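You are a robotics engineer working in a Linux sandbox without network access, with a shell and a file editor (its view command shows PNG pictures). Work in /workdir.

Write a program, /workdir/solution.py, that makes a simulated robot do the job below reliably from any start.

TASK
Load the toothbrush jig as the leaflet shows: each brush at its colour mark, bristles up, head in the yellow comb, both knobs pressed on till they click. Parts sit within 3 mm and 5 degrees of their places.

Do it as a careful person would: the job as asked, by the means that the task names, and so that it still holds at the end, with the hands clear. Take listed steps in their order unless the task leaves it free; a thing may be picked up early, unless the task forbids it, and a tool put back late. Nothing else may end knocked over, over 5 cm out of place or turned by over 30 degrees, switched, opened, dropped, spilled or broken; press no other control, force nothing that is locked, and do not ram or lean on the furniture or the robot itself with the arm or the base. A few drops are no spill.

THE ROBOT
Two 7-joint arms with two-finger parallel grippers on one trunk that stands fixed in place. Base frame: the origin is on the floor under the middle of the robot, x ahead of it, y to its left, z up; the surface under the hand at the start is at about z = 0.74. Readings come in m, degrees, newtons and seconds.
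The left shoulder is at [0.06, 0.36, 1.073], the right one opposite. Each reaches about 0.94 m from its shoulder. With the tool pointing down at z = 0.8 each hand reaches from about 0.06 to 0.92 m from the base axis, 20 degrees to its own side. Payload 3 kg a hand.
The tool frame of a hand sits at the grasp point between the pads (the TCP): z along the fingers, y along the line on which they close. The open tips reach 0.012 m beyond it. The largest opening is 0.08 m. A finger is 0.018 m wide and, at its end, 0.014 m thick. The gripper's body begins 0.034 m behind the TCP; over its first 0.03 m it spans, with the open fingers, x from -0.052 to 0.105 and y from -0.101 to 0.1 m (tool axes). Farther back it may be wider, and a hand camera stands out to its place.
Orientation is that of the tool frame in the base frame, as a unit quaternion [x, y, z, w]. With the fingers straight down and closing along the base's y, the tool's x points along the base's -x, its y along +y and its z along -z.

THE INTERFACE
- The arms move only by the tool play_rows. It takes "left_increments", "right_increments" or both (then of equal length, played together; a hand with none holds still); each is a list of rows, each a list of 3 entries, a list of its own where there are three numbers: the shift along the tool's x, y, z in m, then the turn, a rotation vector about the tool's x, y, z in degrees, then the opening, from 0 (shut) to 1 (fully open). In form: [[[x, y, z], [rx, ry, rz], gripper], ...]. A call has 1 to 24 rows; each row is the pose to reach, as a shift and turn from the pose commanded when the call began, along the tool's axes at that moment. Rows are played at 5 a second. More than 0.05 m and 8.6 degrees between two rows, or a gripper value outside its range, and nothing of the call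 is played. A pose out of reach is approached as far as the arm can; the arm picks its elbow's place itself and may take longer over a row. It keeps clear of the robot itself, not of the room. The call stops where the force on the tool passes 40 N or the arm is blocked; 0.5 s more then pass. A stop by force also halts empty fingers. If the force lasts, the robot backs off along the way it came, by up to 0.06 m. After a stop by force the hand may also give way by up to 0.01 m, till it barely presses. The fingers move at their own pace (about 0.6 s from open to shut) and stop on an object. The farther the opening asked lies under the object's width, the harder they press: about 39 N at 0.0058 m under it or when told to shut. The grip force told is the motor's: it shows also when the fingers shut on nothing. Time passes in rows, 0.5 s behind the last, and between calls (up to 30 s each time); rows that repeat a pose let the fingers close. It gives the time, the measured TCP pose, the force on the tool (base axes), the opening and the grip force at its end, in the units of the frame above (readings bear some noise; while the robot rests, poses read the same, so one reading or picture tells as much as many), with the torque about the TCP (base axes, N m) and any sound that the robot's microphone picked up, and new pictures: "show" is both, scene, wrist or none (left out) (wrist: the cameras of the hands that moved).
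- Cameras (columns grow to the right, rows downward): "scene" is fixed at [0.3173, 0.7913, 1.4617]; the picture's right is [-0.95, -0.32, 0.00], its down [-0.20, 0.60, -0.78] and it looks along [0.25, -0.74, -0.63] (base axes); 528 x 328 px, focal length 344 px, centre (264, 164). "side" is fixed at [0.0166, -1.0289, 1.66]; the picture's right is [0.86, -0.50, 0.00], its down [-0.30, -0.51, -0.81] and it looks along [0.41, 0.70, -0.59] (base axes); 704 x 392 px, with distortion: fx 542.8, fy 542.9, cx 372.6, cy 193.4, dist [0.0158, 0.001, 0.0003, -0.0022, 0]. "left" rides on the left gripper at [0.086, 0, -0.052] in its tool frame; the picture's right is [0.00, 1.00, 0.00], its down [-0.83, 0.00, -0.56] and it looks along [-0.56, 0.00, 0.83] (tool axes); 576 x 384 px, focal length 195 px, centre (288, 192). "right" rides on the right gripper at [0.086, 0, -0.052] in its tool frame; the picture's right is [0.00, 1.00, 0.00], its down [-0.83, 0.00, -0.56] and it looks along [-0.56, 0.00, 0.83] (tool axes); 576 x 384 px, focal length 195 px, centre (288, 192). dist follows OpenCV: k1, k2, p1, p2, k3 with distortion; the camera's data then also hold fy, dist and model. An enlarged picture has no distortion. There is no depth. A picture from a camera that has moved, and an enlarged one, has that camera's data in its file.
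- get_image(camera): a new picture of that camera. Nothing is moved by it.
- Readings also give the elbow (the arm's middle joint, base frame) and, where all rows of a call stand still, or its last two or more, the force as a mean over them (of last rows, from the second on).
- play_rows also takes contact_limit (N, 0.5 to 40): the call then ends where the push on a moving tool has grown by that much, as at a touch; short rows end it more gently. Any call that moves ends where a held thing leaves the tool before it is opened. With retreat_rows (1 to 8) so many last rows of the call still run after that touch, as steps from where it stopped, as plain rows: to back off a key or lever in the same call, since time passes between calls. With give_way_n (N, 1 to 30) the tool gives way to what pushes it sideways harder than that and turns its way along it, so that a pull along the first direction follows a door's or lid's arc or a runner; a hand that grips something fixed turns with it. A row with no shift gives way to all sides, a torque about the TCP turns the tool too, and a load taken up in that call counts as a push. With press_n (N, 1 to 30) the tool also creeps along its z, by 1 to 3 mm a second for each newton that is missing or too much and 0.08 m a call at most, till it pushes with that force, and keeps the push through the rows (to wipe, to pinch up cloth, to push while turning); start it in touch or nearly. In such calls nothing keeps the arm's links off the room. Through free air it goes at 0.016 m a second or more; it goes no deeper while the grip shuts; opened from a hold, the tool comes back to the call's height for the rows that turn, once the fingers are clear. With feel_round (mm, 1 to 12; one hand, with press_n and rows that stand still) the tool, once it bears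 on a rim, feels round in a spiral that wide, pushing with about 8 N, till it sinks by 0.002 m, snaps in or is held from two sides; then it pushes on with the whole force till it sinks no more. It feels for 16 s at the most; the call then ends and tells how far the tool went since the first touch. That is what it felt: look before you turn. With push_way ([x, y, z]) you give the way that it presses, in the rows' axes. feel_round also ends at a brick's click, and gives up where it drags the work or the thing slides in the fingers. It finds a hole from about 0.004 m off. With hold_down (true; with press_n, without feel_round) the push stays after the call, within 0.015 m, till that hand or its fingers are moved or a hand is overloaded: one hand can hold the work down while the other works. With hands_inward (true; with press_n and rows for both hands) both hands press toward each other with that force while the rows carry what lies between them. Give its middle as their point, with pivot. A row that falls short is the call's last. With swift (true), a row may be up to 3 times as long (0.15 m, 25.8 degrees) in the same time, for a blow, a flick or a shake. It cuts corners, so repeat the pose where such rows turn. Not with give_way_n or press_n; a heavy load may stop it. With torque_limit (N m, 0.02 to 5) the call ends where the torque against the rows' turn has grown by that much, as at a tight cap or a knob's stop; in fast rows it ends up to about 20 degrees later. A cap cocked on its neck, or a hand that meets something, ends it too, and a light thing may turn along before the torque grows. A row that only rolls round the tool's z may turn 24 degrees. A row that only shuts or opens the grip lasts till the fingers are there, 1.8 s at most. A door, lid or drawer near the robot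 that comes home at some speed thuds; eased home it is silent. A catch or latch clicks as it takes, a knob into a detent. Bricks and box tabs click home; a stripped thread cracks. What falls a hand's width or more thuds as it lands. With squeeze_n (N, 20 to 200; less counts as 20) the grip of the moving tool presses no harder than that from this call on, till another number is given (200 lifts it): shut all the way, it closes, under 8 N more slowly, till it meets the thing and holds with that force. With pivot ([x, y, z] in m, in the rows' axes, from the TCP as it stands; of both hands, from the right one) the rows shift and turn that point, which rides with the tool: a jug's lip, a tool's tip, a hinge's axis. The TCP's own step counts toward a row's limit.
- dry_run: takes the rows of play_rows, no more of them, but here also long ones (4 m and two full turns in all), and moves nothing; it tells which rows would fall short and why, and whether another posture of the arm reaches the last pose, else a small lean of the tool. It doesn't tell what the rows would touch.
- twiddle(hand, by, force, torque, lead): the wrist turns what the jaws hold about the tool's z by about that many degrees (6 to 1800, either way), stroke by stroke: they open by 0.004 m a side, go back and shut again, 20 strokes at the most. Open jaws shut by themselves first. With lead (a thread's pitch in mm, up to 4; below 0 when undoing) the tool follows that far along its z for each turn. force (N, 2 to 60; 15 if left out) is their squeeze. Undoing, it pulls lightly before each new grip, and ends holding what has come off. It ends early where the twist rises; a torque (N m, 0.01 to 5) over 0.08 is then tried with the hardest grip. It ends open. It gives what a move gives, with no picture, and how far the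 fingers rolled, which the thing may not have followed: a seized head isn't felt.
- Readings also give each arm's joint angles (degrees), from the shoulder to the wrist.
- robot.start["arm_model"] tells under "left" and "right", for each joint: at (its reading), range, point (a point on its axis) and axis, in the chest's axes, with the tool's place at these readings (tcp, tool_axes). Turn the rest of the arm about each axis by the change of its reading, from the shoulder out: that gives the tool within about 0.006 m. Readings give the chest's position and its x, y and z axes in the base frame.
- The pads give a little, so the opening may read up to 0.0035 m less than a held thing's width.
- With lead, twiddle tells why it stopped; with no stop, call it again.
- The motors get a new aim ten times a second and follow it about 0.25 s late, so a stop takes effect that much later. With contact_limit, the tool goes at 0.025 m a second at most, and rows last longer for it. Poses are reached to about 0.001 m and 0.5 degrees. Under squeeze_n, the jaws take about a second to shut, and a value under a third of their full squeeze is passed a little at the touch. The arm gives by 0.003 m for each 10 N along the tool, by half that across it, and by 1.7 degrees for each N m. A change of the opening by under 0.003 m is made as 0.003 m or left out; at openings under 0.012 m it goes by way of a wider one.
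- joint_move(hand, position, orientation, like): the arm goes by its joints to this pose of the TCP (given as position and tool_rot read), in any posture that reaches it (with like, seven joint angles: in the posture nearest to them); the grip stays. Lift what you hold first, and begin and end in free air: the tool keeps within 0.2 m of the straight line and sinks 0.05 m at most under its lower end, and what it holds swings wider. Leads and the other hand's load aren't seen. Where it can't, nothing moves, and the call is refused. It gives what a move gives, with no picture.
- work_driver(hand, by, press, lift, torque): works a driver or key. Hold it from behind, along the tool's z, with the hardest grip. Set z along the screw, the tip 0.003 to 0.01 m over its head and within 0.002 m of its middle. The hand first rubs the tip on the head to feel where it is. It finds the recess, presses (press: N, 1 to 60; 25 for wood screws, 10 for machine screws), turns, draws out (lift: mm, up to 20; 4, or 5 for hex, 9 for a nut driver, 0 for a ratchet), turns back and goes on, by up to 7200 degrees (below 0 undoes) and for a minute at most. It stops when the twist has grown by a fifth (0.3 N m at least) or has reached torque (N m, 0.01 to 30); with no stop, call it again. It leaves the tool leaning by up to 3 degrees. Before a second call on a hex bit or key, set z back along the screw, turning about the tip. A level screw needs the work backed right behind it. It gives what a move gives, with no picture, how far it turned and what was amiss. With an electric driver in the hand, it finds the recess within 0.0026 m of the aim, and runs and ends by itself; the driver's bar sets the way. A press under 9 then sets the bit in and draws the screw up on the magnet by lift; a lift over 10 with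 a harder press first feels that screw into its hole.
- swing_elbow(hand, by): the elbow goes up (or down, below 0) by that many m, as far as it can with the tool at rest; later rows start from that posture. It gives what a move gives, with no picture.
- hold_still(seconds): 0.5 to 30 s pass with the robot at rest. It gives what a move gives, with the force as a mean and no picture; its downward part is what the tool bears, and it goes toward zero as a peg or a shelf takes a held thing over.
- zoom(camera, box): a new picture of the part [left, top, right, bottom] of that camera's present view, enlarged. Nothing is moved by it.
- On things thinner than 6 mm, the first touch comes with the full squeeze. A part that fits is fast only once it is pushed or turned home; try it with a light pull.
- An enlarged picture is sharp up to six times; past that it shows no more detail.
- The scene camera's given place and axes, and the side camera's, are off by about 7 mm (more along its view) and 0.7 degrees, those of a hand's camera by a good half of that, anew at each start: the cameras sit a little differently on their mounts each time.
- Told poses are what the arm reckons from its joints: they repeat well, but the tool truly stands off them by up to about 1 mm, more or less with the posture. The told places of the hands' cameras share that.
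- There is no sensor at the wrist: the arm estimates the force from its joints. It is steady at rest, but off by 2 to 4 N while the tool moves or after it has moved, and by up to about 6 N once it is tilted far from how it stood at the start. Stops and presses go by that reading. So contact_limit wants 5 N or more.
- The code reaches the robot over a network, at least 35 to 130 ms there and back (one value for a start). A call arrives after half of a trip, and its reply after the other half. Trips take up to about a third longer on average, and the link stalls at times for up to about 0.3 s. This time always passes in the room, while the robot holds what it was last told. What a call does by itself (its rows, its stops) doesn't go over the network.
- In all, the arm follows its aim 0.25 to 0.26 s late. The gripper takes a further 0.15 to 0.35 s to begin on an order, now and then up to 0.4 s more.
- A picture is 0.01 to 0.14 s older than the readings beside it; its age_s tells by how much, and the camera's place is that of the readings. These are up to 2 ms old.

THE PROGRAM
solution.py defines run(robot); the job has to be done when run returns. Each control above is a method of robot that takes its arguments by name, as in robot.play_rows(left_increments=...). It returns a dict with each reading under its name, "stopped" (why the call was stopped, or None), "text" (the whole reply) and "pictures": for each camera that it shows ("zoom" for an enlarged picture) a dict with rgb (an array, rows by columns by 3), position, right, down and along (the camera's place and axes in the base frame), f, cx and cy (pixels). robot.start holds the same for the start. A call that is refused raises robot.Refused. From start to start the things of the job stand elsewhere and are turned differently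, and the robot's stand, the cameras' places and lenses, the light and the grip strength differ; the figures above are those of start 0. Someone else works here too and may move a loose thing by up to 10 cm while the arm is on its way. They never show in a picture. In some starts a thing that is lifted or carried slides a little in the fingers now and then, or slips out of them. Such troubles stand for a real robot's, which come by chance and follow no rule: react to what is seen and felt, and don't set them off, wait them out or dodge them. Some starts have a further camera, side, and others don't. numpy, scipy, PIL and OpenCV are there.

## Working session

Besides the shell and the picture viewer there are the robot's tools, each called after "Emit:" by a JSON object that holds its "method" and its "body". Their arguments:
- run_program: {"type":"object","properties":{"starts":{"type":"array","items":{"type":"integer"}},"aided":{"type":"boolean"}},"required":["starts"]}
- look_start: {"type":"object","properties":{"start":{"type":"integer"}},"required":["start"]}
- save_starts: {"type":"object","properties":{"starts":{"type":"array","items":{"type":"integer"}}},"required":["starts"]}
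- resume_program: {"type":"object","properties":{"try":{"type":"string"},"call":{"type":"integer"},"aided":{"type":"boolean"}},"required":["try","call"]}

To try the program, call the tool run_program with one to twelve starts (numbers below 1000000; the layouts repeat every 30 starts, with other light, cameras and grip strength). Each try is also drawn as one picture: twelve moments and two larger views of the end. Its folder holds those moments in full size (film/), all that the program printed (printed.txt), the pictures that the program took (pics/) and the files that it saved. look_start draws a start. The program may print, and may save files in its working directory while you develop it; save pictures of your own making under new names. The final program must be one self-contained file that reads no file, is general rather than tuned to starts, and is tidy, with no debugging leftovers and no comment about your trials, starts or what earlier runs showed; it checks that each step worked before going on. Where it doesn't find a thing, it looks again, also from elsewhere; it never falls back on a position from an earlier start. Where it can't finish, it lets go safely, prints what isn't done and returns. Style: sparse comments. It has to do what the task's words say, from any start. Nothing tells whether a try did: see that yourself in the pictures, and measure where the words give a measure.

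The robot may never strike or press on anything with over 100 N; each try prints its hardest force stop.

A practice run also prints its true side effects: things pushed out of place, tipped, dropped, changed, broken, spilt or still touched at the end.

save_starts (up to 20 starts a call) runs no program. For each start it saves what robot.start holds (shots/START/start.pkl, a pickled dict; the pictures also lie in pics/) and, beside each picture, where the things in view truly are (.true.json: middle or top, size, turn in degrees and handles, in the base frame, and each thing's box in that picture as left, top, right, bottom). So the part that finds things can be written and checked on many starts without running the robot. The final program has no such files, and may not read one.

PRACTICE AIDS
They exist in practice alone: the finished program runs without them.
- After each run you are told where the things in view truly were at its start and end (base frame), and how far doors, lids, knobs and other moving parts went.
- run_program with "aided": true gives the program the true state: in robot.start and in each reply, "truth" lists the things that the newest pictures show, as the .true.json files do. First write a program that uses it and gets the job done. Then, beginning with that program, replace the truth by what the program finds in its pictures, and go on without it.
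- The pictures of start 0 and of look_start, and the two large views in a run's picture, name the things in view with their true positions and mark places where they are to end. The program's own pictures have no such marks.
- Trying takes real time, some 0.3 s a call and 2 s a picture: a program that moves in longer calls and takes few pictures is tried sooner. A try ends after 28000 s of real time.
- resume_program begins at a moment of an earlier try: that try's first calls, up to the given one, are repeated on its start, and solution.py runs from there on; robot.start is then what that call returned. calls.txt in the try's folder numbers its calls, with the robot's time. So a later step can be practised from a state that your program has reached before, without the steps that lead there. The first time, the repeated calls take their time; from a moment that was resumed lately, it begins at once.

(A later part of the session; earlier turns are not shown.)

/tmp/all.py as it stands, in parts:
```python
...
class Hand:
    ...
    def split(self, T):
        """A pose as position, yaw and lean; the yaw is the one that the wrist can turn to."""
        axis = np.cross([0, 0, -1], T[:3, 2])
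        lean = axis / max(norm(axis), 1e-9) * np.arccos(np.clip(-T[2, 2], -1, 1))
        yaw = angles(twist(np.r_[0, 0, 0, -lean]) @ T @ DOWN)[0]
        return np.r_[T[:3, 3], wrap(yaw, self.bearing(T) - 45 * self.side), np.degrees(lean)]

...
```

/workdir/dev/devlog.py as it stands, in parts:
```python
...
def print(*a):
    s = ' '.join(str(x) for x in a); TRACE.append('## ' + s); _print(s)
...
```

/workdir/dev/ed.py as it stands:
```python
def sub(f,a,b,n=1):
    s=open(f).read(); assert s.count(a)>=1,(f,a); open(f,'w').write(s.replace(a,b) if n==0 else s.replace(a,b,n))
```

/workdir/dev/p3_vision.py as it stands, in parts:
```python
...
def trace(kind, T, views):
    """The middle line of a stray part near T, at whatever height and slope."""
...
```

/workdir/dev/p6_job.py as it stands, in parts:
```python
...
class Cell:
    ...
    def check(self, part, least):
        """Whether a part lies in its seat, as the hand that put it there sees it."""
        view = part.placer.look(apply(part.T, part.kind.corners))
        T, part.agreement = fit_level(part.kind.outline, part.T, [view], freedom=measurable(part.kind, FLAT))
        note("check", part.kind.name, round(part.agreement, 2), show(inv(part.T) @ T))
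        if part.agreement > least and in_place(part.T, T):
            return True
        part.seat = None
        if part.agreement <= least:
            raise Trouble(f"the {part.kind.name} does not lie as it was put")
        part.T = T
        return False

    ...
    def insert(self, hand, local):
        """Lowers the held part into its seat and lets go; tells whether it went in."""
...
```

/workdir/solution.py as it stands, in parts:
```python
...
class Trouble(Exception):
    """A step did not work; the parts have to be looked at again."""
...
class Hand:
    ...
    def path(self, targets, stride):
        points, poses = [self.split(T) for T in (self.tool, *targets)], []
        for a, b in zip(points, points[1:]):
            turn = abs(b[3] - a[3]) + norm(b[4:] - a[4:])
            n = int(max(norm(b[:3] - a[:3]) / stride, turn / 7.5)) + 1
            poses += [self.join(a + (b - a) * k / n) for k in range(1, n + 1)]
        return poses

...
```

```bash
cd /workdir/dev && cat p1_geometry.py p4_hand.py p5_plan.py; cat t_fail.py; ls ../runs | tail -20
```

```text
"""Loads the toothbrush jig: two combs, ten brushes, the keeper bar and two knobs.

Everything is measured with the hand cameras. Lengths are in m, angles in degrees.
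Poses are 4 x 4 matrices in the base frame. A part's own frame sits in the middle of
its underside, with x along its length (towards the head of a brush).
"""
import collections
import contextlib
import functools
import itertools

import cv2
import numpy as np
from scipy.optimize import least_squares
from scipy.spatial.transform import Rotation

MM = 0.001
inv = np.linalg.inv
norm = np.linalg.norm


class Trouble(Exception):
    """A step did not work; the parts have to be looked at again."""


class Lost(Exception):
    """The job cannot go on."""


# ---------------------------------------------------------------- geometry

def pose(x=0.0, y=0.0, z=0.0, yaw=0.0, pitch=0.0, roll=0.0):
    T = np.eye(4)
    if yaw or pitch or roll:
        T[:3, :3] = Rotation.from_euler("ZYX", [yaw, pitch, roll], degrees=True).as_matrix()
    T[:3, 3] = x, y, z
    return T


def twist(v):
    """The pose for a shift and a rotation vector in radians."""
    T = np.eye(4)
    T[:3, :3] = cv2.Rodrigues(np.array(v[3:6], float))[0]
    T[:3, 3] = v[:3]
    return T


def apply(T, points):
    return np.asarray(points) @ T[:3, :3].T + T[:3, 3]


def raised(T, height):
    return pose(z=height) @ T


def angles(T):
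    """Yaw, pitch and roll."""
    return np.degrees([np.arctan2(T[1, 0], T[0, 0]), -np.arcsin(np.clip(T[2, 0], -1, 1)),
                       np.arctan2(T[2, 1], T[2, 2])])


def wrap(angle, middle=0.0):
    return (angle - middle + 180) % 360 - 180 + middle


def block(x, y, z):
    """The corners of a box, from its ranges in mm."""
    return np.array(list(itertools.product(x, y, z)), float) * MM


def disc(x, y, z, rx, ry=None, n=16):
    a = np.arange(n) * 2 * np.pi / n
    return np.column_stack([x + rx * np.cos(a), y + (ry or rx) * np.sin(a), np.full(n, z)]) * MM


def spans(low, high, n):
    cuts = np.linspace(low, high, n + 1)
    return list(zip(cuts, cuts[1:]))


class Boxes:
    """Oriented boxes that stand in the way of the hand or of the view."""

    def __init__(self, placed):
        items = [(T, piece.min(0), piece.max(0)) for T, pieces in placed for piece in pieces]
        self.middle = np.array([apply(T, (low + high) / 2) for T, low, high in items])
        self.axes = np.array([T[:3, :3].T for T, _, _ in items])
        self.half = np.array([(high - low) / 2 for _, low, high in items])

    def clearance(self, other, T, limit=20 * MM):
        """The least gap, up to the limit, to other boxes that are moved by T."""
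        middle, axes = apply(T, other.middle), other.axes @ T[:3, :3].T
        extent = [np.einsum("nak,na->nk", np.abs(a), h) for a, h in ((self.axes, self.half), (axes, other.half))]
        offset = self.middle[:, None] - middle
        i, j = np.nonzero((np.abs(offset) - extent[0][:, None] - extent[1] < limit).all(-1))
        if not len(i):
            return limit
        a, b = self.axes[i], axes[j]
        ways = np.concatenate([a, b, np.cross(a[:, :, None], b[:, None]).reshape(-1, 9, 3) + 1e-9], 1)
        ways /= norm(ways, axis=2, keepdims=True)
        gaps = np.abs(ways @ offset[i, j, :, None])
        for own, half in ((a, self.half[i]), (b, other.half[j])):
            gaps -= np.abs(ways @ own.transpose(0, 2, 1)) @ half[..., None]
        return min(limit, gaps.max(1).min())

    def hide(self, eye, points, margin=0.0):
        """Which points the boxes hide from the eye."""
        hidden = np.zeros(len(points), bool)
        for middle, axes, half in zip(self.middle, self.axes, self.half + margin):
            start, ray = axes @ (eye - middle), (points - eye) @ axes.T + 1e-12
            a, b = (-half - start) / ray, (half - start) / ray
            near, far = np.minimum(a, b).max(1), np.maximum(a, b).min(1)
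            hidden |= (near < far) & (near > 0) & (far < 1)
        return hidden


# ---------------------------------------------------------------- hands

DOWN = np.diag([-1.0, 1.0, -1.0, 1.0])
OPEN = 0.08
WRIST, WRIST_ASIDE, FOLDED, STRETCHED = 0.207, 0.088, 0.235, 0.712


def tool_pose(x, y, z, yaw=0.0, pitch=0.0, roll=0.0):
    """At yaw 0 the fingers point down and close along y, with the camera on the robot's side."""
    return pose(x, y, z, yaw, pitch, roll) @ DOWN


def camera_pose(picture):
    u, _, vt = np.linalg.svd(np.column_stack([picture[k] for k in ("right", "down", "along")]))
    T = pose(*picture["position"])
    T[:3, :3] = u @ vt
    return T


class Hand:
    """An arm with its gripper and camera. While it holds a part, hold is the tool's pose in the part's frame."""

    def __init__(self, robot, name):
        self.robot, self.name, self.side = robot, name, 1 if name == "left" else -1
        chest, axes = np.array(robot.start["chest position"]), np.array(robot.start["chest axes"])
        self.shoulder = chest + robot.start["arm_model"][name]["point"][0] @ axes
        self.mount, self.doubt = np.eye(4), 7 * MM
        self.other, self.jig, self.part, self.hold, self.clicks = None, None, None, None, 0
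        self.read(robot.start)
        self.opening = self.gap
        first = robot.start["pictures"][name]
        self.camera = inv(self.tool) @ camera_pose(first)
        self.f, self.centre = first["f"], np.array([first["cx"], first["cy"]])
        self.size = np.array(first["rgb"].shape[1::-1])
        rgb = first["rgb"][:250].reshape(-1, 3) + 1.0
        self.gains = np.median(rgb.mean(1, keepdims=True) / rgb, 0).astype(np.float32)

    def read(self, reply):
        self.tool = pose(*reply[self.name + "_position"])
        self.tool[:3, :3] = Rotation.from_quat(reply[self.name + "_tool_rot"]).as_matrix()
        self.gap, self.joints = reply[self.name + "_finger_gap"], reply[self.name + "_joint angles"]
        heard = reply["text"].partition("heard")[2]
        self.clicks += "snap" in heard or "click" in heard

    def split(self, T):
        """A pose as position, yaw and lean; the yaw is the one that the wrist can turn to."""
        axis = np.cross([0, 0, -1], T[:3, 2])
        lean = axis / max(norm(axis), 1e-9) * np.arccos(np.clip(-T[2, 2], -1, 1))
        yaw = angles(twist(np.r_[0, 0, 0, -lean]) @ T @ DOWN)[0]
        return np.r_[T[:3, 3], wrap(yaw, self.bearing(T) - 45 * self.side), np.degrees(lean)]

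    @staticmethod
    def join(v):
        return twist(np.r_[v[:3], np.radians(v[4:])]) @ tool_pose(0, 0, 0, v[3])

    def bearing(self, T):
        x, y, _ = apply(T, (0, 0, -WRIST)) - self.shoulder
        return np.degrees(np.arctan2(y, x))

    def span(self, T):
        """The distance from the shoulder to the wrist."""
        v = apply(T, (0, 0, -WRIST)) - self.shoulder
        along = v @ T[:3, 2]
        return np.hypot(along, norm(v - along * T[:3, 2]) - WRIST_ASIDE)

    def spare_reach(self, T):
        span = self.span(T)
        return min(STRETCHED - span, span - FOLDED)

    def spare_turn(self, T):
        return 164 - abs(self.split(T)[3] - self.bearing(T) + 45 * self.side)

    def reaches(self, T):
        return self.spare_reach(T) > 0 and self.spare_turn(T) > 14

    def is_at(self, T, slack=1.0):
        off = inv(T) @ self.tool
        turn = np.degrees(Rotation.from_matrix(off[:3, :3]).magnitude())
        return norm(off[:3, 3]) < 1.5 * MM * slack and turn < 1.3 * slack

    def within_reach(self, T):
        """The pose, shifted along the arm as far as needed."""
        T = T.copy()
        while self.spare_reach(T) < 0.008:
            T[:2, 3] += (self.shoulder - T[:3, 3])[:2] * np.copysign(0.01, self.span(T) - 0.5)
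        return T

    def play(self, steps, gap=None, **options):
        """Plays poses given relative to the present one; gives why it was stopped, if it was."""
        self.opening = self.opening if gap is None else gap
        rows = [[step[:3, 3].tolist(), Rotation.from_matrix(step[:3, :3]).as_rotvec(degrees=True).tolist(),
                 float(np.clip(self.opening / OPEN, 0, 1))] for step in steps]
        reply = self.robot.play_rows(**{self.name + "_increments": rows}, **options)
        self.read(reply)
        return reply["stopped"]

    def path(self, targets, stride):
        points, poses = [self.split(T) for T in (self.tool, *targets)], []
            turn = abs(b[3] - a[3]) + norm(b[4:] - a[4:])
            n = int(max(norm(b[:3] - a[:3]) / stride, turn / 7.5)) + 1
            poses += [self.join(a + (b - a) * k / n) for k in range(1, n + 1)]
        return poses

    def glide(self, targets, stride, **options):
        poses = self.path(targets, stride)
        for chunk in np.array_split(np.array(poses + poses[-1:]), len(poses) // 22 + 1):
            if self.play([inv(self.tool) @ T for T in chunk], **options):
                return False
        return True

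    def move(self, *targets, gap=None, stride=0.04):
        """Goes through the poses in free air; tells whether it arrived."""
        self.opening = self.opening if gap is None else gap
        return self.glide(targets, stride) and (
            self.is_at(targets[-1]) or self.glide(targets[-1:], stride) and self.is_at(targets[-1], 3))

    def touch(self, target, force=5):
        """Goes slowly to the pose; tells whether it met something."""
        return not self.glide([target], 0.04, contact_limit=force)

    def press(self, force, shifts=((0, 0, 0),) * 6, **options):
        """Pushes down with a force while it goes through shifts in the base frame."""
        axes = self.tool[:3, :3].T
        self.play([pose(*axes @ shift) for shift in shifts], press_n=force, push_way=(-axes[:, 2]).tolist(), **options)

    def grip(self, gap):
        self.play([pose()], gap)

    def check_grip(self):
        if self.part and self.gap < 4 * MM:
            part, self.part = self.part, None
            part.T = self.tool @ inv(self.hold)
            raise Trouble(f"the {part.kind.name} slipped out of the fingers")

    def height(self, T):
        """How far the held part is above a pose."""
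        self.check_grip()
        note("off", show(inv(T) @ self.tool @ inv(self.hold)))
        return (inv(T) @ self.tool @ inv(self.hold))[2, 3]

    def unwind(self):
        """Brings an elbow that has drifted sideways back over the arm."""
        q, bearing = self.joints, self.bearing(self.tool)
        high = self.tool[2, 3] > self.shoulder[2] - 0.17
        if 30 < abs(q[2]) < (180 if high else 65) and self.tool[2, 2] < -0.9:
            like = [-self.side * bearing, q[1] * np.cos(np.radians(q[2])), 0, q[3], 0, 45,
                    self.side * (self.split(self.tool)[3] - bearing)]
            note("unwind", self.name, q)
            with contextlib.suppress(self.robot.Refused):
                self.read(self.robot.joint_move(hand=self.name, position=self.tool[:3, 3].tolist(), like=like,
                                                orientation=Rotation.from_matrix(self.tool[:3, :3]).as_quat().tolist()))

    def look(self, points=None):
        """A picture, enlarged round the points if there are any."""
        if points is not None:
            frame = self.tool @ self.camera @ self.mount
            p = apply(inv(frame), points)
            pixels = np.clip(self.centre + self.f * p[:, :2] / np.maximum(p[:, 2:], 0.01), 0, self.size)
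            half = self.size / 2 * np.clip(((np.ptp(pixels, axis=0) + 12) / self.size).max(), 1 / 6, 1)
            middle = np.clip((pixels.min(0) + pixels.max(0)) / 2, half, self.size - half)
            if half[0] < 0.42 * self.size[0]:
                box = np.round(np.r_[middle - half, middle + half]).astype(int).tolist()
                return self.view(self.robot.zoom(camera=self.name, box=box)["pictures"]["zoom"])
        return self.view(self.robot.get_image(camera=self.name)["pictures"][self.name])

    def view(self, picture):
        # A picture's axes are told more finely than the tool's.
        self.tool = self.tool.copy()
        self.tool[:3, :3] = camera_pose(picture)[:3, :3] @ self.camera[:3, :3].T
        return View(picture, self)


# ---------------------------------------------------------------- planning

@functools.lru_cache(None)
def fingers(gap):
    return Boxes([(pose(), finger_pieces(gap))])


class Part:
    """A part at the pose T. Once seated, it keeps its seat on the jig and how it was put there."""

    def __init__(self, kind, T, examined=False):
        self.kind, self.T, self.examined = kind, T, examined
        self.seat, self.placer, self.hold, self.agreement = None, None, None, 0.0

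    @property
    def line(self):
        """The pose of its middle line."""
        return self.T @ pose(z=self.kind.back / 2)


class Grasp:
    """The tool's pose on a part. Roll and skew gain reach; the part squares up to the pads as they shut."""

    def __init__(self, kind, along, yaw, pitch, roll, lift, slack, skew=0):
        turn = pose(roll=roll) @ pose(pitch=pitch) @ tool_pose(0, 0, 0, yaw)
        self.gap = round(kind.width + (2 * slack + 0.25 * abs(roll) + 0.57 * abs(skew)) * MM, 4)
        low = apply(turn, finger_pieces(self.gap)[0]).min(0)[2], apply(turn, finger_pieces(self.gap)[3]).min(0)[2]
        x, y, _ = apply(turn, (0, 0, 7 * MM))
        self.approach = pose(along * MM, yaw=skew) @ pose(-x, -y, lift * MM - min(low)) @ turn
        self.bite = kind.flank - max(apply(self.approach, block((-9, 9), (s * self.gap / MM / 2,), (12,)))[:, 2].min()
                                     for s in (1, -1))
        self.hold = pose(along * MM - x, 0, self.approach[2, 3]) @ pose(roll=-roll) @ turn
        self.along, self.yaw, self.pitch, self.roll, self.skew = along, yaw, pitch, roll, skew
        self.off = abs(along + 8 if kind.sort == "brush" else along)
        self.cost = (self.off / 40 + abs(pitch) / 20 + abs(roll) / 6 + abs(skew) / 8
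                     + (lift - 1.5) / 10 + (6 - slack) / 6)


def neck_grasp(kind, yaw):
    """Where a brush is slim, the open fingers fit between its neighbours in the jig."""
    return Grasp(kind, 26, yaw, 0, 0, 1.6, 1.2)


@functools.lru_cache(None)
def grasps(kind):
    """All grasps on a kind, plain ones first. The choices are for along, yaw, pitch, roll and lift."""
    pitches, rolls = (0, 8, -8, 16, -16, 24, -24, 32, -32), (0, 5, -5, 9, -9)
    if kind is KNOB:
        choices = ((0,), range(0, 360, 15), (0, 12, -12, 24, -24), (0,), (2.5, 11.5))
    elif kind.sort == "knob":
        choices = ((0,), range(0, 360, 180 if kind is LYING_KNOB else 30), range(-42, 43, 6), (0,), (1.5,))
    elif kind is BAR:
        choices = ((0, 12, -12, 25, -25), (0, 180), pitches, rolls[:3], (1.6,))
    elif kind.sort == "comb":
        places = [29 * tooth for tooth in range(-5, 6)] + ([132, -132] if kind is kind.upright else [])
        choices = (places, (0, 180), pitches[:5], rolls + (14, -14, 20, -20), (2.5, 11.5))
    elif kind.sort == "bar":
        choices = ((0, 25, -25, 50, -50, 75, -75), (0, 180), pitches, rolls, (1.6, 6))
    else:
        choices = ((-75, -60, -45, -30, -22, -15, -8, 0, 8, 16, 26, 40, 52), (0, 180), pitches, rolls, (1.6,))
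    found = [Grasp(kind, *choice) for choice in itertools.product(*choices, (6, 3))]
    if kind.sort == "brush":
        found += [neck_grasp(kind, yaw) for yaw in (0, 180) if kind is kind.upright]
        found += [Grasp(kind, along, yaw, pitch, 0, 1.6, 6, skew) for along, yaw, pitch, skew in itertools.product(
            (-60, -35, -8, 16), (0, 180), (24, -24, 32, -32, 38, -38), (20, -20, 32, -32, 45, -45, 56, -56))]
    return sorted((grasp for grasp in found if grasp.bite > 2.5 * MM), key=lambda grasp: grasp.cost)


class Room:
    """What stands in the way of a hand."""

    def __init__(self, table, placed):
        self.table, self.boxes = table, Boxes(placed)
        self.top = Boxes([(pose(0.7, 0, table), [block((-600, 600), (-1200, 1200), (-50, 0))])])

    def spare(self, tool, gap, load=None):
        """How much clearance is left beyond what is needed; a load is boxes and their pose in the hand."""
        spare = min(self.boxes.clearance(HAND_BODY, tool) - 3 * MM, self.top.clearance(HAND_BODY, tool) - 6 * MM,
                    self.boxes.clearance(fingers(gap), tool) - 1 * MM)
        return spare if load is None else min(spare, self.boxes.clearance(load[0], tool @ load[1]))

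    def approach(self, hand, tool, gap):
        """The clearance on the way down to a pose; below zero where the hand cannot get there."""
        if not hand.reaches(tool):
            return -1.0
        spare = self.spare(tool, gap)
        return spare if spare < 0 else min(spare, *(self.spare(raised(tool, h * MM), gap) for h in (12, 30, 55)))


def tightness(spare):
    return max(0.0, 1 - spare / (4 * MM))


def effort(hand, *tools):
    """Prefers short turns of the wrist and an arm that is not stretched."""
    yaws = [hand.split(T)[3] for T in (hand.tool, *tools)]
    return (np.abs(np.diff(yaws)).sum() / 900
            + sum(max(0.0, 0.3 - 6 * hand.spare_reach(T)) + max(0.0, 0.4 - hand.spare_turn(T) / 100) for T in tools))


def options(hands, room, kind, T, limit=np.inf):
    """Yields the hands and grasps that can take a part at T, with their costs, plain grasps first."""
    for grasp, hand in itertools.product(grasps(kind), hands):
        if grasp.cost > limit:
            return
        spare = room.approach(hand, T @ grasp.approach, grasp.gap)
        squared = T @ grasp.approach @ inv(grasp.hold)
        if spare >= 0 and (not grasp.skew or room.boxes.clearance(kind.boxes, squared) > 0):
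            yield grasp.cost + tightness(spare), hand, grasp


def fit_for_seat(kind, grasp):
    """Whether a part held like this can be put into the jig, with the camera near enough to its middle."""
    if kind.sort == "brush" and grasp.yaw == 180 and grasp.along > 8:
        return False
    off, pitch = (25, 16) if kind is BAR else (29, 8) if kind.sort == "comb" else (40, 32)
    return grasp.off <= off and abs(grasp.pitch) <= pitch and abs(grasp.roll) <= 5 and not grasp.skew


def plan_direct(hands, room, seat_room, part, seat):
    """The cheapest (cost, hand, grasp, target) that takes the part to its seat in one go, or None."""
    kind, best = part.kind, None
    for cost, hand, grasp in options(hands, room, kind, part.T, 4):
        if best and grasp.cost > best[0]:
            break
        if not fit_for_seat(kind, grasp):
            continue
        for target in (seat @ pose(yaw=turn) for turn in kind.turns):
            spare = seat_room.approach(hand, target @ grasp.hold, kind.width + 3 * MM)
            total = cost + tightness(spare) / 2 + effort(hand, part.T @ grasp.approach, target @ grasp.hold)
            if spare >= 0 and (best is None or total < best[0]):
                best = total, hand, grasp, target
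    return best


def plan_stop(hands, room, seat_room, part, seat, hand, hold):
    """A free place on the table for a held part, from where it can be taken to its seat, or None."""
    kind = part.kind
    gives = [(other, grasp) for grasp, other, turn in itertools.product(grasps(kind)[:24], hands, kind.turns)
             if fit_for_seat(kind, grasp) and not grasp.roll
             and seat_room.approach(other, seat @ pose(yaw=turn) @ grasp.hold, kind.width + 3 * MM) >= 0]
    stops = [pose(x, seat[1, 3] + y, room.table, yaw) for x in np.arange(0.38, 0.8, 0.04)
             for y in np.arange(-0.44, 0.45, 0.04) for yaw in range(0, 360, 30)]
    stops.sort(key=lambda T: norm((T - part.T)[:3, 3]) + 1.2 * norm((T - seat)[:3, 3]) + norm((T - part.T)[:3, 0]) / 20)
    for stop in stops:
        if (hand.spare_reach(stop @ hold) > 0.02 and room.boxes.clearance(part.kind.boxes, stop, 0.04) > 0.03
                and room.approach(hand, stop @ hold, kind.width + 12 * MM) > 3 * MM
                and any(h.spare_reach(stop @ g.hold) > 0.02 and room.approach(h, stop @ g.hold, g.gap) > 3 * MM
                        for h, g in gives[:8])
                and (not kind.righted or plan_righting(hands, room, seat_room, Part(kind, stop), seat))):
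            return stop
    return None


def plan_relay(hands, room, seat_room, part, seat):
    """The (hand, grasp, stop) that takes the part to a better place on the table, or None."""
    takes = sorted(itertools.islice(options(hands, room, part.kind, part.T), 30), key=lambda option: option[0])
    for _, hand, grasp in takes[:10]:
        stop = plan_stop(hands, room, seat_room, part, seat, hand, grasp.hold)
        if stop is not None:
            return hand, grasp, stop
    return None


def plan_handover(hands, room, part):
    """The (giver, grasp, its pose in the air, taker, grasp) that roll a long part by a quarter turn, or None."""
    righted = part.kind.righted
    quarter = part.kind.stance @ inv(righted.stance)
    seconds = [g for g in grasps(righted) if not g.roll and not g.skew and g.gap > righted.width + 10 * MM]
    best = None
    for cost, giver, first in itertools.islice(options(hands, room, part.kind, part.T), 200):
        taker = giver.other
        for yaw in (0, 180):
            give = pose(0.6, 0, room.table + 0.16, yaw, 0, -angles(quarter)[2] / 2) @ first.hold
            if first.skew or give[1, 2] * giver.side > 0 or not giver.reaches(give):
                continue
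            for second in seconds:
                if best and cost + second.cost > best[0]:
                    break
                between = inv(first.hold) @ quarter @ second.hold
                if taker.reaches(give @ between) and all(
                        WHOLE_HAND.clearance(WHOLE_HAND, pose(z=a) @ between @ pose(z=-b), 0.04) > 0.025
                        for a, b in ((0, 0), (0, 0.04), (0.04, 0))):
                    best = cost + second.cost, giver, first, give, taker, second
    return best and best[1:]


def plan_tilt(hands, room, seat_room, part, seat):
    """The (hand, grasp, new hold, stop) that tip a knob towards upright, far enough to settle so, or None."""
    middle, axis = pose(z=KNOB.top / 2), part.kind.stance[:3, 2]
    takes = list(options(hands, room, part.kind, part.T))
    for size, (_, hand, grasp), way in itertools.product((72, 66, 60), takes, (1, -1)):
        turn = twist(np.r_[0, 0, 0, grasp.hold[:3, 1] * np.radians(size * way)])
        hold = middle @ turn @ inv(middle) @ grasp.hold
        rights = turn[2, :3] @ axis - axis[2] > 0.4
        if rights and room.top.clearance(HAND_BODY, pose(0.6, 0, room.table) @ hold) > 7 * MM:
            stop = plan_stop(hands, room, seat_room, Part(KNOB, part.T), seat, hand, hold)
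            if stop is not None:
                return hand, grasp, hold, stop
    return None


def plan_righting(hands, room, seat_room, part, seat):
    if part.kind.sort == "knob":
        return plan_tilt(hands, room, seat_room, part, seat)
    return plan_handover(hands, room, part)


def fingertips(hand, room, part):
    """Yields the poses in which the shut fingertips can be laid on a part, with their costs."""
    kind, tips = part.kind, np.vstack(finger_pieces(0.0))
    for along in {"brush": (-75, -50, -25, 0, 20), "knob": (0,)}.get(kind.sort, (0, 45, -45, 90, -90, 130, -130)):
        point = apply(part.T, (along * MM, 0, kind.back))
        bearing = np.degrees(np.arctan2(*(point - hand.shoulder)[1::-1]))
        leans = [(bearing, pitch) for pitch in (0, 12, 24, 32, 38)] + [(angles(part.T)[0] + yaw, 0) for yaw in (0, 90)]
        for (yaw, pitch), flip in itertools.product(leans, (180, 0)):
            turn = pose(yaw=yaw, pitch=-pitch) @ tool_pose(0, 0, 0, flip)
            low = apply(turn, tips)
            tool = pose(*point - low[low[:, 2] < low[:, 2].min() + 1e-4].mean(0)) @ turn
            if hand.spare_reach(tool) > 3 * MM and room.approach(hand, tool, 0.0) >= 0:
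                yield (abs(along) + pitch) / 4000, tool


def plan_drag(hands, room, part):
    """The (hand, tool pose, shift) that draws a part nearer by the fingertips laid on it, or None."""
    kind, shifts, choices = part.kind, [], []
    least = min(0.024, room.boxes.clearance(kind.boxes, part.T, 0.03) - MM)
    for way in (pose(yaw=angles(part.T)[0] + heading)[:3, 0] for heading in range(0, 360, 15)):
        if kind is kind.upright and kind.sort in ("brush", "comb") and abs(way @ part.T[:3, 0]) < 0.95:
            continue  # it would tip over
        for length in np.arange(0.015, 0.11, 0.015):
            free = room.boxes.clearance(kind.boxes, pose(*way * length) @ part.T, 0.03)
            if free < least:
                break
            shifts.append((way * length, free))
    for hand in hands:
        for (cost, tool), (shift, free) in itertools.product(fingertips(hand, room, part), shifts):
            choices.append((cost + norm((part.T[:3, 3] + shift - hand.shoulder)[:2]) - free / 2, hand, tool, shift))
    for _, hand, tool, shift in sorted(choices, key=lambda choice: choice[0]):
        if all(room.approach(hand, pose(*shift * share) @ tool, 0.0) >= 0 for share in (1, 0.75, 0.5, 0.25)):
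            return hand, tool, shift
    return None




_aim, _check, _prep = Cell.aim, Cell.check, Cell.prepare
FAULT = {}
def prep2(self):
    _prep(self)
    rng = FAULT['rng'] = np.random.default_rng(int(self.jig[0, 3] * 1e8))
    FAULT['drop'] = {15 - int(rng.integers(2)), int(rng.integers(8, 13)), int(rng.integers(4, 8)), int(rng.integers(1, 4))}
    FAULT['back'] = {15 - int(rng.integers(2)), int(rng.integers(4, 14)), 3}
    print('faults', FAULT['drop'], FAULT['back'])
def aim2(self, hand, local, height, offset=None):
    n = len(self.open_steps())
    if n in FAULT['drop']:
        FAULT['drop'].remove(n)
        goal = raised(hand.jig @ local @ hand.hold, height); a, b = hand.split(hand.tool), hand.split(goal)
        T = hand.join(a + (b - a) * FAULT['rng'].uniform(0.45, 0.8)); T[2, 3] = max(goal[2, 3], self.table + 0.085)
        self.travel(hand, T); note('DROP', hand.part.kind.name, show(hand.tool @ inv(hand.hold)))
        hand.grip(0.035); hand.grip(0.0); hand.check_grip()
    return _aim(self, hand, local, height, offset)
def check2(self, part, least):
    ok = _check(self, part, least); n = len(self.open_steps())
    if n in FAULT['back']:
        FAULT['back'].remove(n); note("BACK", part.kind.name); part.seat = None; return False
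    return ok
Cell.aim, Cell.check, Cell.prepare = aim2, check2, prep2
038_start66
038_start69
038_start70
038_start73
038_start74
038_start75
038_start76
038_start77
039_start78
039_start79
039_start80
039_start81
039_start82
039_start83
040_start84
040_start85
040_start86
040_start87
040_start88
040_start89
```

```bash
cd /workdir/dev && grep -n "def fit(" -A45 p3_vision.py | head -70; grep -h "check" ../runs/04*/trace.txt | head -5; grep -n "pink" ../runs/040_start88/trace.txt | grep -E "check|gauge" | tail -20
```

```text
154:def fit(outline, T, views, freedom=FLAT, obstacles=None, reaches=(5, 2.5, 1.2)):
155-    """Moves an outline onto its edges; gives the pose and the share of the outline that agrees."""
156-    def moved(x):
157-        v = np.zeros(6)
158-        v[list(freedom)] = x * MM
159-        v[3:] *= 10
160-        return T @ twist(v)
161-
162-    for reach in np.array(reaches) * MM:
163-        found = [view.edges(T, outline, reach, obstacles) for view in views]
164-        if sum(e.strength.sum() for e in found) < 10:
165-            return T, 0.0
166-        T = moved(least_squares(lambda x: np.concatenate([e.residuals(moved(x), reach) for e in found] + [x * 0.4]),
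167-                                np.zeros(len(freedom)), diff_step=1e-3, xtol=1e-3, ftol=1e-4, max_nfev=15).x)
168-    return T, np.concatenate([e.agreeing(T) for e in found]).mean()
169-
170-
171-def fit_level(outline, T, views, obstacles=None, reaches=(5, 2.5, 1.2), freedom=FLAT):
172-    """Keeps the height and the tilt, unless another height and tilt agree clearly better."""
173-    plain = fit(outline, T, views, freedom, obstacles, reaches)
174-    tilted = fit(outline, T, views, sorted({*freedom, 2, 4}), obstacles, reaches)
175-    return tilted if tilted[1] > plain[1] + 0.07 else plain
176-
177-
178-def fit_held(kind, T, views):
179-    """The pose of a held part, which may have slid or swung between the pads of the first view's hand."""
180-    reaches, tool = (7, 3, 1.5, 1), views[0].tool
181-    best = fit_level(kind.outline, T, views, None, reaches, measurable(kind, FLAT))
182-    for pitch, z in itertools.product((0, 7, -7, 15, -15), (0.0, 5 * MM, -4 * MM)):
183-        if best[1] < 0.78 and (kind is kind.upright or len(views) > 1):
184-            slid = tool @ pose(z=z, pitch=pitch) @ inv(tool) @ T
185-            other = fit(kind.outline, slid, views, measurable(kind, UPRIGHT), None, reaches)
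186-            best = other if other[1] > best[1] + 0.07 else best
187-    return best
188-
189-
190-class TopView:
191-    """The views laid flat onto a level patch, to search for parts."""
192-    CELL = 2 * MM
193-
194-    def __init__(self, views, middle, half, obstacles=None):
195-        self.views, self.obstacles, self.layers = views, obstacles, {}
196-        self.x, self.y = (np.arange(m - h, m + h, self.CELL) for m, h in zip(middle, half))
197-
198-    def layer(self, z):
199-        """For each view, the pixels of the cells at this height and its rank in showing them."""
#  check blue comb 0.93 [-0.4, -0.2, 0.0, 0.02, -0.0, 0.0]
#  check blue comb 0.93 [-0.92, 0.01, 0.0, 0.09, -0.0, 0.0]
#  check yellow comb 0.88 [0.82, -0.83, 0.0, -0.06, -0.0, 0.0]
#  check green brush 0.89 [0.02, 0.67, 0.0, 0.06, -0.0, 0.0]
#  check green brush 0.88 [0.15, 0.92, 0.0, 0.1, -0.0, 0.0]
401:#  gauge pink brush 0.86 [0.15, -0.89, 0.0, -0.61, 0.0, -0.0]
408:#  gauge pink brush 0.87 [0.17, -0.11, 0.0, -0.39, -0.0, -0.0]
420:#  gauge pink brush 0.87 [0.11, -0.12, 0.0, 0.35, -0.0, 0.0]
428:#  gauge pink brush 0.87 [0.4, -0.05, -0.0, -0.09, 0.0, -0.0]
474:#  gauge pink brush 0.91 [0.29, -0.09, 0.0, -0.09, -0.0, 0.0]
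482:#  check pink brush 0.91 [0.19, 0.58, 0.0, 0.07, -0.0, 0.0]
581:#  gauge pink brush 0.91 [1.57, -0.04, -0.17, -0.05, -1.09, -0.0]
585:#  gauge pink brush 0.85 [0.55, -0.64, 0.0, 0.33, 0.0, -0.0]
600:#  gauge pink brush 0.91 [-0.1, -0.08, 0.0, -0.07, 0.0, -0.0]
608:#  check pink brush 0.95 [-0.21, 0.46, 0.0, 0.07, -0.0, 0.0]
679:#  check pink brush 0.91 [0.26, 0.43, 0.0, -0.11, -0.0, 0.0]
694:#  check pink brush 0.95 [-0.18, 0.65, 0.0, 0.22, -0.0, 0.0]
753:#  check pink brush 0.81 [0.24, -1.45, 0.0, 0.63, -0.0, 0.0]
767:#  check pink brush 0.96 [-0.45, -0.95, 0.0, 0.72, -0.0, 0.0]
905:#  check pink brush 0.73 [1.58, -2.21, -4.99, 1.08, -3.77, -0.02]
912:#  gauge pink brush 0.6 [5.44, -0.56, -0.0, 0.44, -0.0, 0.0]
920:#  check pink brush 0.71 [-0.7, 0.21, 0.0, 0.09, -0.0, 0.0]
975:#  check pink brush 0.94 [2.56, -0.76, 0.0, 0.16, -0.0, 0.0]
983:#  gauge pink brush 0.89 [0.09, -0.09, -0.0, 0.52, -0.0, -0.0]
991:#  check pink brush 0.93 [-0.32, -0.34, 0.0, -0.48, -0.0, 0.0]
```

```bash
cd /workdir/dev && cat > /tmp/st.py <<'E'
import glob,re,collections,numpy as np
d=collections.defaultdict(list)
for f in sorted(glob.glob('/workdir/runs/0[234]*/trace.txt')):
    for l in open(f):
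        m=re.match(r'#\s+check (\w+) (\w+) ([\d.]+) \[(.*)\]',l)
        if m: d[m[1]+' '+m[2]].append((float(m[3]),f.split('/')[3],[float(x) for x in m[4].split(',')]))
for k,v in d.items():
    a=np.array([x[0] for x in v]); print(k,len(a),np.percentile(a,[0,1,5,25,50]).round(2))
    if 'brush' in k:
        for x in sorted(v)[:14]: print('    ',x)
E
python3 /tmp/st.py; ls /workdir/runs | head -40 | tr '\n' ' '
```

```text
blue comb 100 [0.86 0.87 0.87 0.9  0.91]
yellow comb 102 [0.81 0.82 0.85 0.89 0.91]
green brush 458 [0.61 0.8  0.84 0.88 0.9 ]
     (0.61, '040_start86', [0.55, 0.31, 0.0, -0.17, -0.0, 0.0])
     (0.65, '037_start70', [0.58, 0.02, 0.0, -0.12, -0.0, 0.0])
     (0.69, '037_start73', [0.22, 0.72, 0.0, -0.36, -0.0, 0.0])
     (0.78, '037_start62', [0.33, 0.26, 0.0, 1.01, -0.0, 0.0])
     (0.79, '037_start62', [0.56, 0.02, 0.0, 1.23, -0.0, 0.0])
     (0.8, '037_start72', [0.98, -0.92, 0.0, 0.26, -0.0, 0.0])
     (0.81, '037_start70', [0.6, 0.52, 0.0, -1.16, -0.0, 0.0])
     (0.81, '037_start71', [-0.52, -0.52, 0.0, -0.25, -0.0, 0.0])
     (0.82, '037_start70', [0.28, -0.46, 0.0, 0.88, -0.0, 0.0])
     (0.82, '037_start70', [0.55, 0.58, 0.0, -0.97, -0.0, 0.0])
     (0.82, '037_start72', [0.64, -0.78, 0.0, 0.93, -0.0, 0.0])
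     (0.82, '040_start86', [3.84, -0.31, 0.0, 0.23, -0.0, 0.0])
     (0.83, '037_start71', [-0.63, -0.33, 0.0, -0.23, -0.0, 0.0])
     (0.83, '038_start69', [-0.47, -0.38, 0.0, -0.26, -0.0, 0.0])
pink brush 338 [0.71 0.78 0.85 0.88 0.9 ]
     (0.71, '040_start88', [-0.7, 0.21, 0.0, 0.09, -0.0, 0.0])
     (0.73, '040_start88', [1.58, -2.21, -4.99, 1.08, -3.77, -0.02])
     (0.74, '037_start71', [0.9, 0.07, 0.0, 0.82, -0.0, 0.0])
     (0.78, '037_start71', [1.19, 0.06, 0.0, 0.85, -0.0, 0.0])
     (0.78, '040_start84', [-0.25, 0.6, 0.0, -0.45, -0.0, 0.0])
     (0.79, '038_start66', [0.62, 0.15, 0.0, 0.79, -0.0, 0.0])
     (0.81, '038_start77', [-0.91, 0.93, 0.0, -0.42, -0.0, 0.0])
     (0.81, '040_start84', [0.24, -1.5, 0.0, 0.81, -0.0, 0.0])
     (0.81, '040_start88', [0.24, -1.45, 0.0, 0.63, -0.0, 0.0])
     (0.82, '038_start77', [-1.22, 1.05, 0.0, -0.33, -0.0, 0.0])
     (0.83, '036_start68', [0.21, 0.38, 0.0, 0.24, -0.0, 0.0])
     (0.83, '038_start77', [-0.94, -0.19, 0.0, -0.16, -0.0, 0.0])
     (0.83, '040_start89', [-0.19, 2.48, 0.0, -0.07, -0.0, 0.0])
     (0.84, '037_start66', [0.44, 1.28, 0.0, 0.74, -0.0, 0.0])
white brush 705 [0.21 0.72 0.78 0.82 0.92]
     (0.21, '037_start67', [3.22, -0.43, 0.0, 1.46, -0.0, 0.0])
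     (0.59, '039_start82', [0.38, 1.67, 0.0, -0.22, -0.0, 0.0])
     (0.62, '037_start70', [1.43, -1.37, 0.0, 0.02, -0.0, 0.0])
     (0.69, '037_start67', [-1.0, 0.6, 0.0, -0.3, -0.0, 0.0])
     (0.69, '037_start67', [-0.92, 0.61, 0.0, -0.22, -0.0, 0.0])
     (0.71, '037_start71', [-0.94, 0.55, 0.0, -0.67, -0.0, 0.0])
     (0.72, '037_start67', [-0.83, 0.51, 0.0, -0.27, -0.0, 0.0])
     (0.72, '040_start84', [-0.17, 1.04, 0.0, -0.01, -0.0, 0.0])
     (0.73, '039_start79', [-0.17, 0.41, 0.0, -0.31, -0.0, 0.0])
     (0.73, '039_start79', [-0.14, 0.37, 0.0, -0.3, -0.0, 0.0])
     (0.73, '039_start79', [-0.07, -0.25, 0.0, -0.46, -0.0, 0.0])
     (0.74, '039_start79', [-0.3, 0.62, 0.0, -0.27, -0.0, 0.0])
     (0.74, '039_start79', [-0.26, 0.44, 0.0, -0.29, -0.0, 0.0])
     (0.74, '039_start79', [-0.21, -0.07, 0.0, 0.08, -0.0, 0.0])
orange brush 228 [0.79 0.82 0.83 0.86 0.88]
     (0.79, '040_start86', [0.93, -0.19, 0.0, -0.07, -0.0, 0.0])
     (0.8, '037_start70', [-0.13, -0.39, 0.0, 0.33, -0.0, 0.0])
     (0.82, '032_start15', [-0.4, -0.34, 0.0, 0.6, -0.0, 0.0])
     (0.82, '037_start70', [-0.58, -0.28, 0.0, 0.25, -0.0, 0.0])
     (0.82, '037_start70', [-0.37, -0.27, 0.0, 0.35, -0.0, 0.0])
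     (0.82, '038_start70', [-0.57, 0.76, 0.0, -0.22, -0.0, 0.0])
     (0.82, '038_start73', [-0.03, 0.68, 0.0, 0.28, -0.0, 0.0])
     (0.83, '034_start56', [0.18, 0.1, 0.0, 0.48, -0.0, 0.0])
     (0.83, '037_start70', [0.8, -0.04, 0.0, -0.01, -0.0, 0.0])
     (0.83, '038_start70', [-0.69, -0.12, 0.0, -0.5, -0.0, 0.0])
     (0.83, '038_start73', [-0.31, -0.28, 0.0, -0.0, -0.0, 0.0])
     (0.83, '038_start77', [0.07, -0.38, 0.0, -0.17, -0.0, 0.0])
     (0.83, '039_start82', [0.07, 0.69, 0.0, -0.58, -0.0, 0.0])
     (0.84, '023_start10', [0.54, 0.1, 0.0, -0.1, -0.0, 0.0])
keeper bar 4 [0.96 0.96 0.96 0.96 0.96]
red bar 73 [0.89 0.9  0.92 0.93 0.95]
brass knob 77 [0.67 0.69 0.75 0.8  0.84]
003_start1 004_start0 005_start0 006_start0 007_start0 008_start0 009_start0 010_start0 010_start1 010_start2 011_start0 012_start0 013_start1 013_start2 014_start2 015_start2 016_start2 017_start0 018_start2 019_start3 020_start4 021_start4 022_start3 023_start10 023_start5 023_start6 023_start7 023_start8 023_start9 024_start6 025_start10 026_start8 027_start8 028_start2 028_start6 028_start9 029_start1 029_start15 029_start18 029_start21 
```

```bash
cd /workdir/dev && cat > /tmp/st.py <<'E'
import glob,re,collections,numpy as np
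for f in sorted(glob.glob('/workdir/runs/0[34]*/trace.txt')):
    for l in open(f):
        m=re.match(r'#\s+check (\w+) (\w+) ([\d.]+) \[(.*)\]',l)
        if m:
            v=[float(x) for x in m[4].split(',')]
            if abs(v[2])>1 or abs(v[4])>0.5: print(f.split('/')[3],m[1],m[2],m[3],v)
d=collections.defaultdict(list)
for f in sorted(glob.glob('/workdir/runs/0[34]*/trace.txt')):
    for l in open(f):
        m=re.match(r'#\s+gauge (\w+) (\w+) ([\d.]+) \[(.*)\]',l)
        if m: d[m[1]+' '+m[2]].append(float(m[3]))
for k,a in d.items(): print(k,len(a),np.percentile(a,[0,1,5,10,25,50]).round(2))
E
python3 /tmp/st.py
```

```text
032_start22 brass knob 0.82 [1.42, -0.63, -1.52, -0.0, -0.0, 0.0]
032_start25 brass knob 0.84 [1.54, 1.57, -2.26, 0.0, -0.0, 0.0]
032_start7 brass knob 0.84 [1.37, 0.34, -1.55, 0.0, -0.0, 0.0]
033_start41 brass knob 0.78 [1.87, -0.06, -1.35, 0.0, -0.0, 0.0]
033_start42 brass knob 0.74 [1.78, -0.29, -1.07, 0.0, -0.0, 0.0]
033_start44 brass knob 0.83 [1.71, -0.06, -1.19, 0.0, -0.0, 0.0]
033_start46 brass knob 0.81 [1.88, -0.03, -1.59, -0.0, -0.0, 0.0]
034_start35 brass knob 0.9 [1.35, 0.33, -1.18, -0.0, -0.0, 0.0]
034_start49 brass knob 0.92 [1.36, 0.27, -1.64, 0.0, -0.0, 0.0]
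034_start53 brass knob 0.81 [1.37, 0.19, -1.21, -0.0, -0.0, 0.0]
034_start57 brass knob 0.79 [1.34, 0.1, -1.5, -0.0, -0.0, 0.0]
034_start57 brass knob 0.84 [1.76, -0.65, -1.97, -0.0, -0.0, 0.0]
035_start63 brass knob 0.92 [0.62, 1.64, -1.37, -0.0, -0.0, 0.0]
035_start65 brass knob 0.79 [1.34, 0.1, -1.6, 0.0, -0.0, 0.0]
036_start68 brass knob 0.7 [-1.34, 0.23, -1.02, -0.0, -0.0, 0.0]
036_start71 brass knob 0.84 [1.49, -0.43, -1.01, 0.0, -0.0, 0.0]
037_start67 white brush 0.79 [-5.63, 0.06, 2.46, -0.2, 2.66, -0.0]
038_start73 white brush 0.93 [1.41, 0.27, -2.79, -0.01, -3.27, -0.0]
039_start83 white brush 0.84 [3.78, 1.45, -4.26, -0.19, -3.02, 0.0]
039_start83 white brush 0.87 [1.88, -0.06, -2.86, 0.55, -3.32, -0.01]
039_start83 white brush 0.94 [1.53, -0.21, -2.7, 0.24, -2.61, -0.0]
039_start83 white brush 0.87 [1.82, -0.25, -3.48, 0.17, -1.33, -0.0]
039_start83 white brush 0.87 [1.77, 0.12, -3.26, -0.18, -1.15, 0.0]
040_start84 white brush 0.94 [3.08, 0.12, -3.16, 0.23, -4.28, -0.01]
040_start84 white brush 0.95 [1.93, -0.16, -2.39, 0.13, -3.19, -0.0]
040_start86 white brush 0.94 [2.29, 0.23, -3.69, -0.07, -2.06, 0.0]
040_start86 white brush 0.94 [3.35, 0.36, -3.52, -0.33, -3.2, 0.01]
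040_start87 white brush 0.94 [2.97, -0.24, -3.21, -0.2, -2.01, 0.0]
040_start87 white brush 0.97 [3.18, -0.17, -2.81, -0.39, -3.38, 0.01]
040_start87 white brush 0.96 [1.8, -0.94, -1.49, -0.09, -2.18, 0.0]
040_start87 white brush 0.94 [1.29, -0.16, -2.75, 0.1, -3.13, -0.0]
040_start88 pink brush 0.73 [1.58, -2.21, -4.99, 1.08, -3.77, -0.02]
040_start88 white brush 0.96 [3.54, 0.44, -4.25, 0.34, -4.43, -0.01]
040_start89 green brush 0.87 [0.22, -0.15, 2.44, 0.03, -4.24, -0.0]
040_start89 green brush 0.86 [0.72, -0.45, 2.49, 0.37, -4.15, -0.0]
040_start89 green brush 0.86 [0.56, -0.46, 2.69, -0.22, -4.08, -0.0]
blue comb 250 [0.48 0.51 0.77 0.8  0.83 0.85]
yellow comb 397 [0.71 0.73 0.77 0.79 0.82 0.85]
green brush 260 [0.   0.63 0.75 0.76 0.8  0.84]
pink brush 223 [0.47 0.57 0.72 0.8  0.85 0.88]
white brush 472 [0.46 0.54 0.65 0.7  0.75 0.82]
orange brush 202 [0.52 0.56 0.76 0.81 0.86 0.89]
red bar 178 [0.66 0.74 0.82 0.9  0.97 0.99]
```

```bash
cd /workdir/dev && python3 - <<'E'
from ed import sub
sub('p6_job.py',"        if part.agreement <= least:\n            raise Trouble(f\"the {part.kind.name} does not lie","        if part.agreement <= max(least, 0.76):\n            raise Trouble(f\"the {part.kind.name} does not lie")
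E
mkdir -p v5 && cp p*.py v5/ && python3 final.py && python3 -c "
import sys; sys.path.insert(0,'/workdir'); import solution; print('ok')"; grep -nE "note|TAG|EXTRA|FAULT" ../solution.py; md5sum ../solution.py; rm -rf /workdir/__pycache__
```

```text
never read: ['_', '__init__', 'run']
1718 lines; long: []
[]
ok
1320:        """Looks from all round at what lies along a line, and notes it if it is a part of this kind."""
c6c42fe26436cedecbcadc5b49d4e0ab  ../solution.py
```

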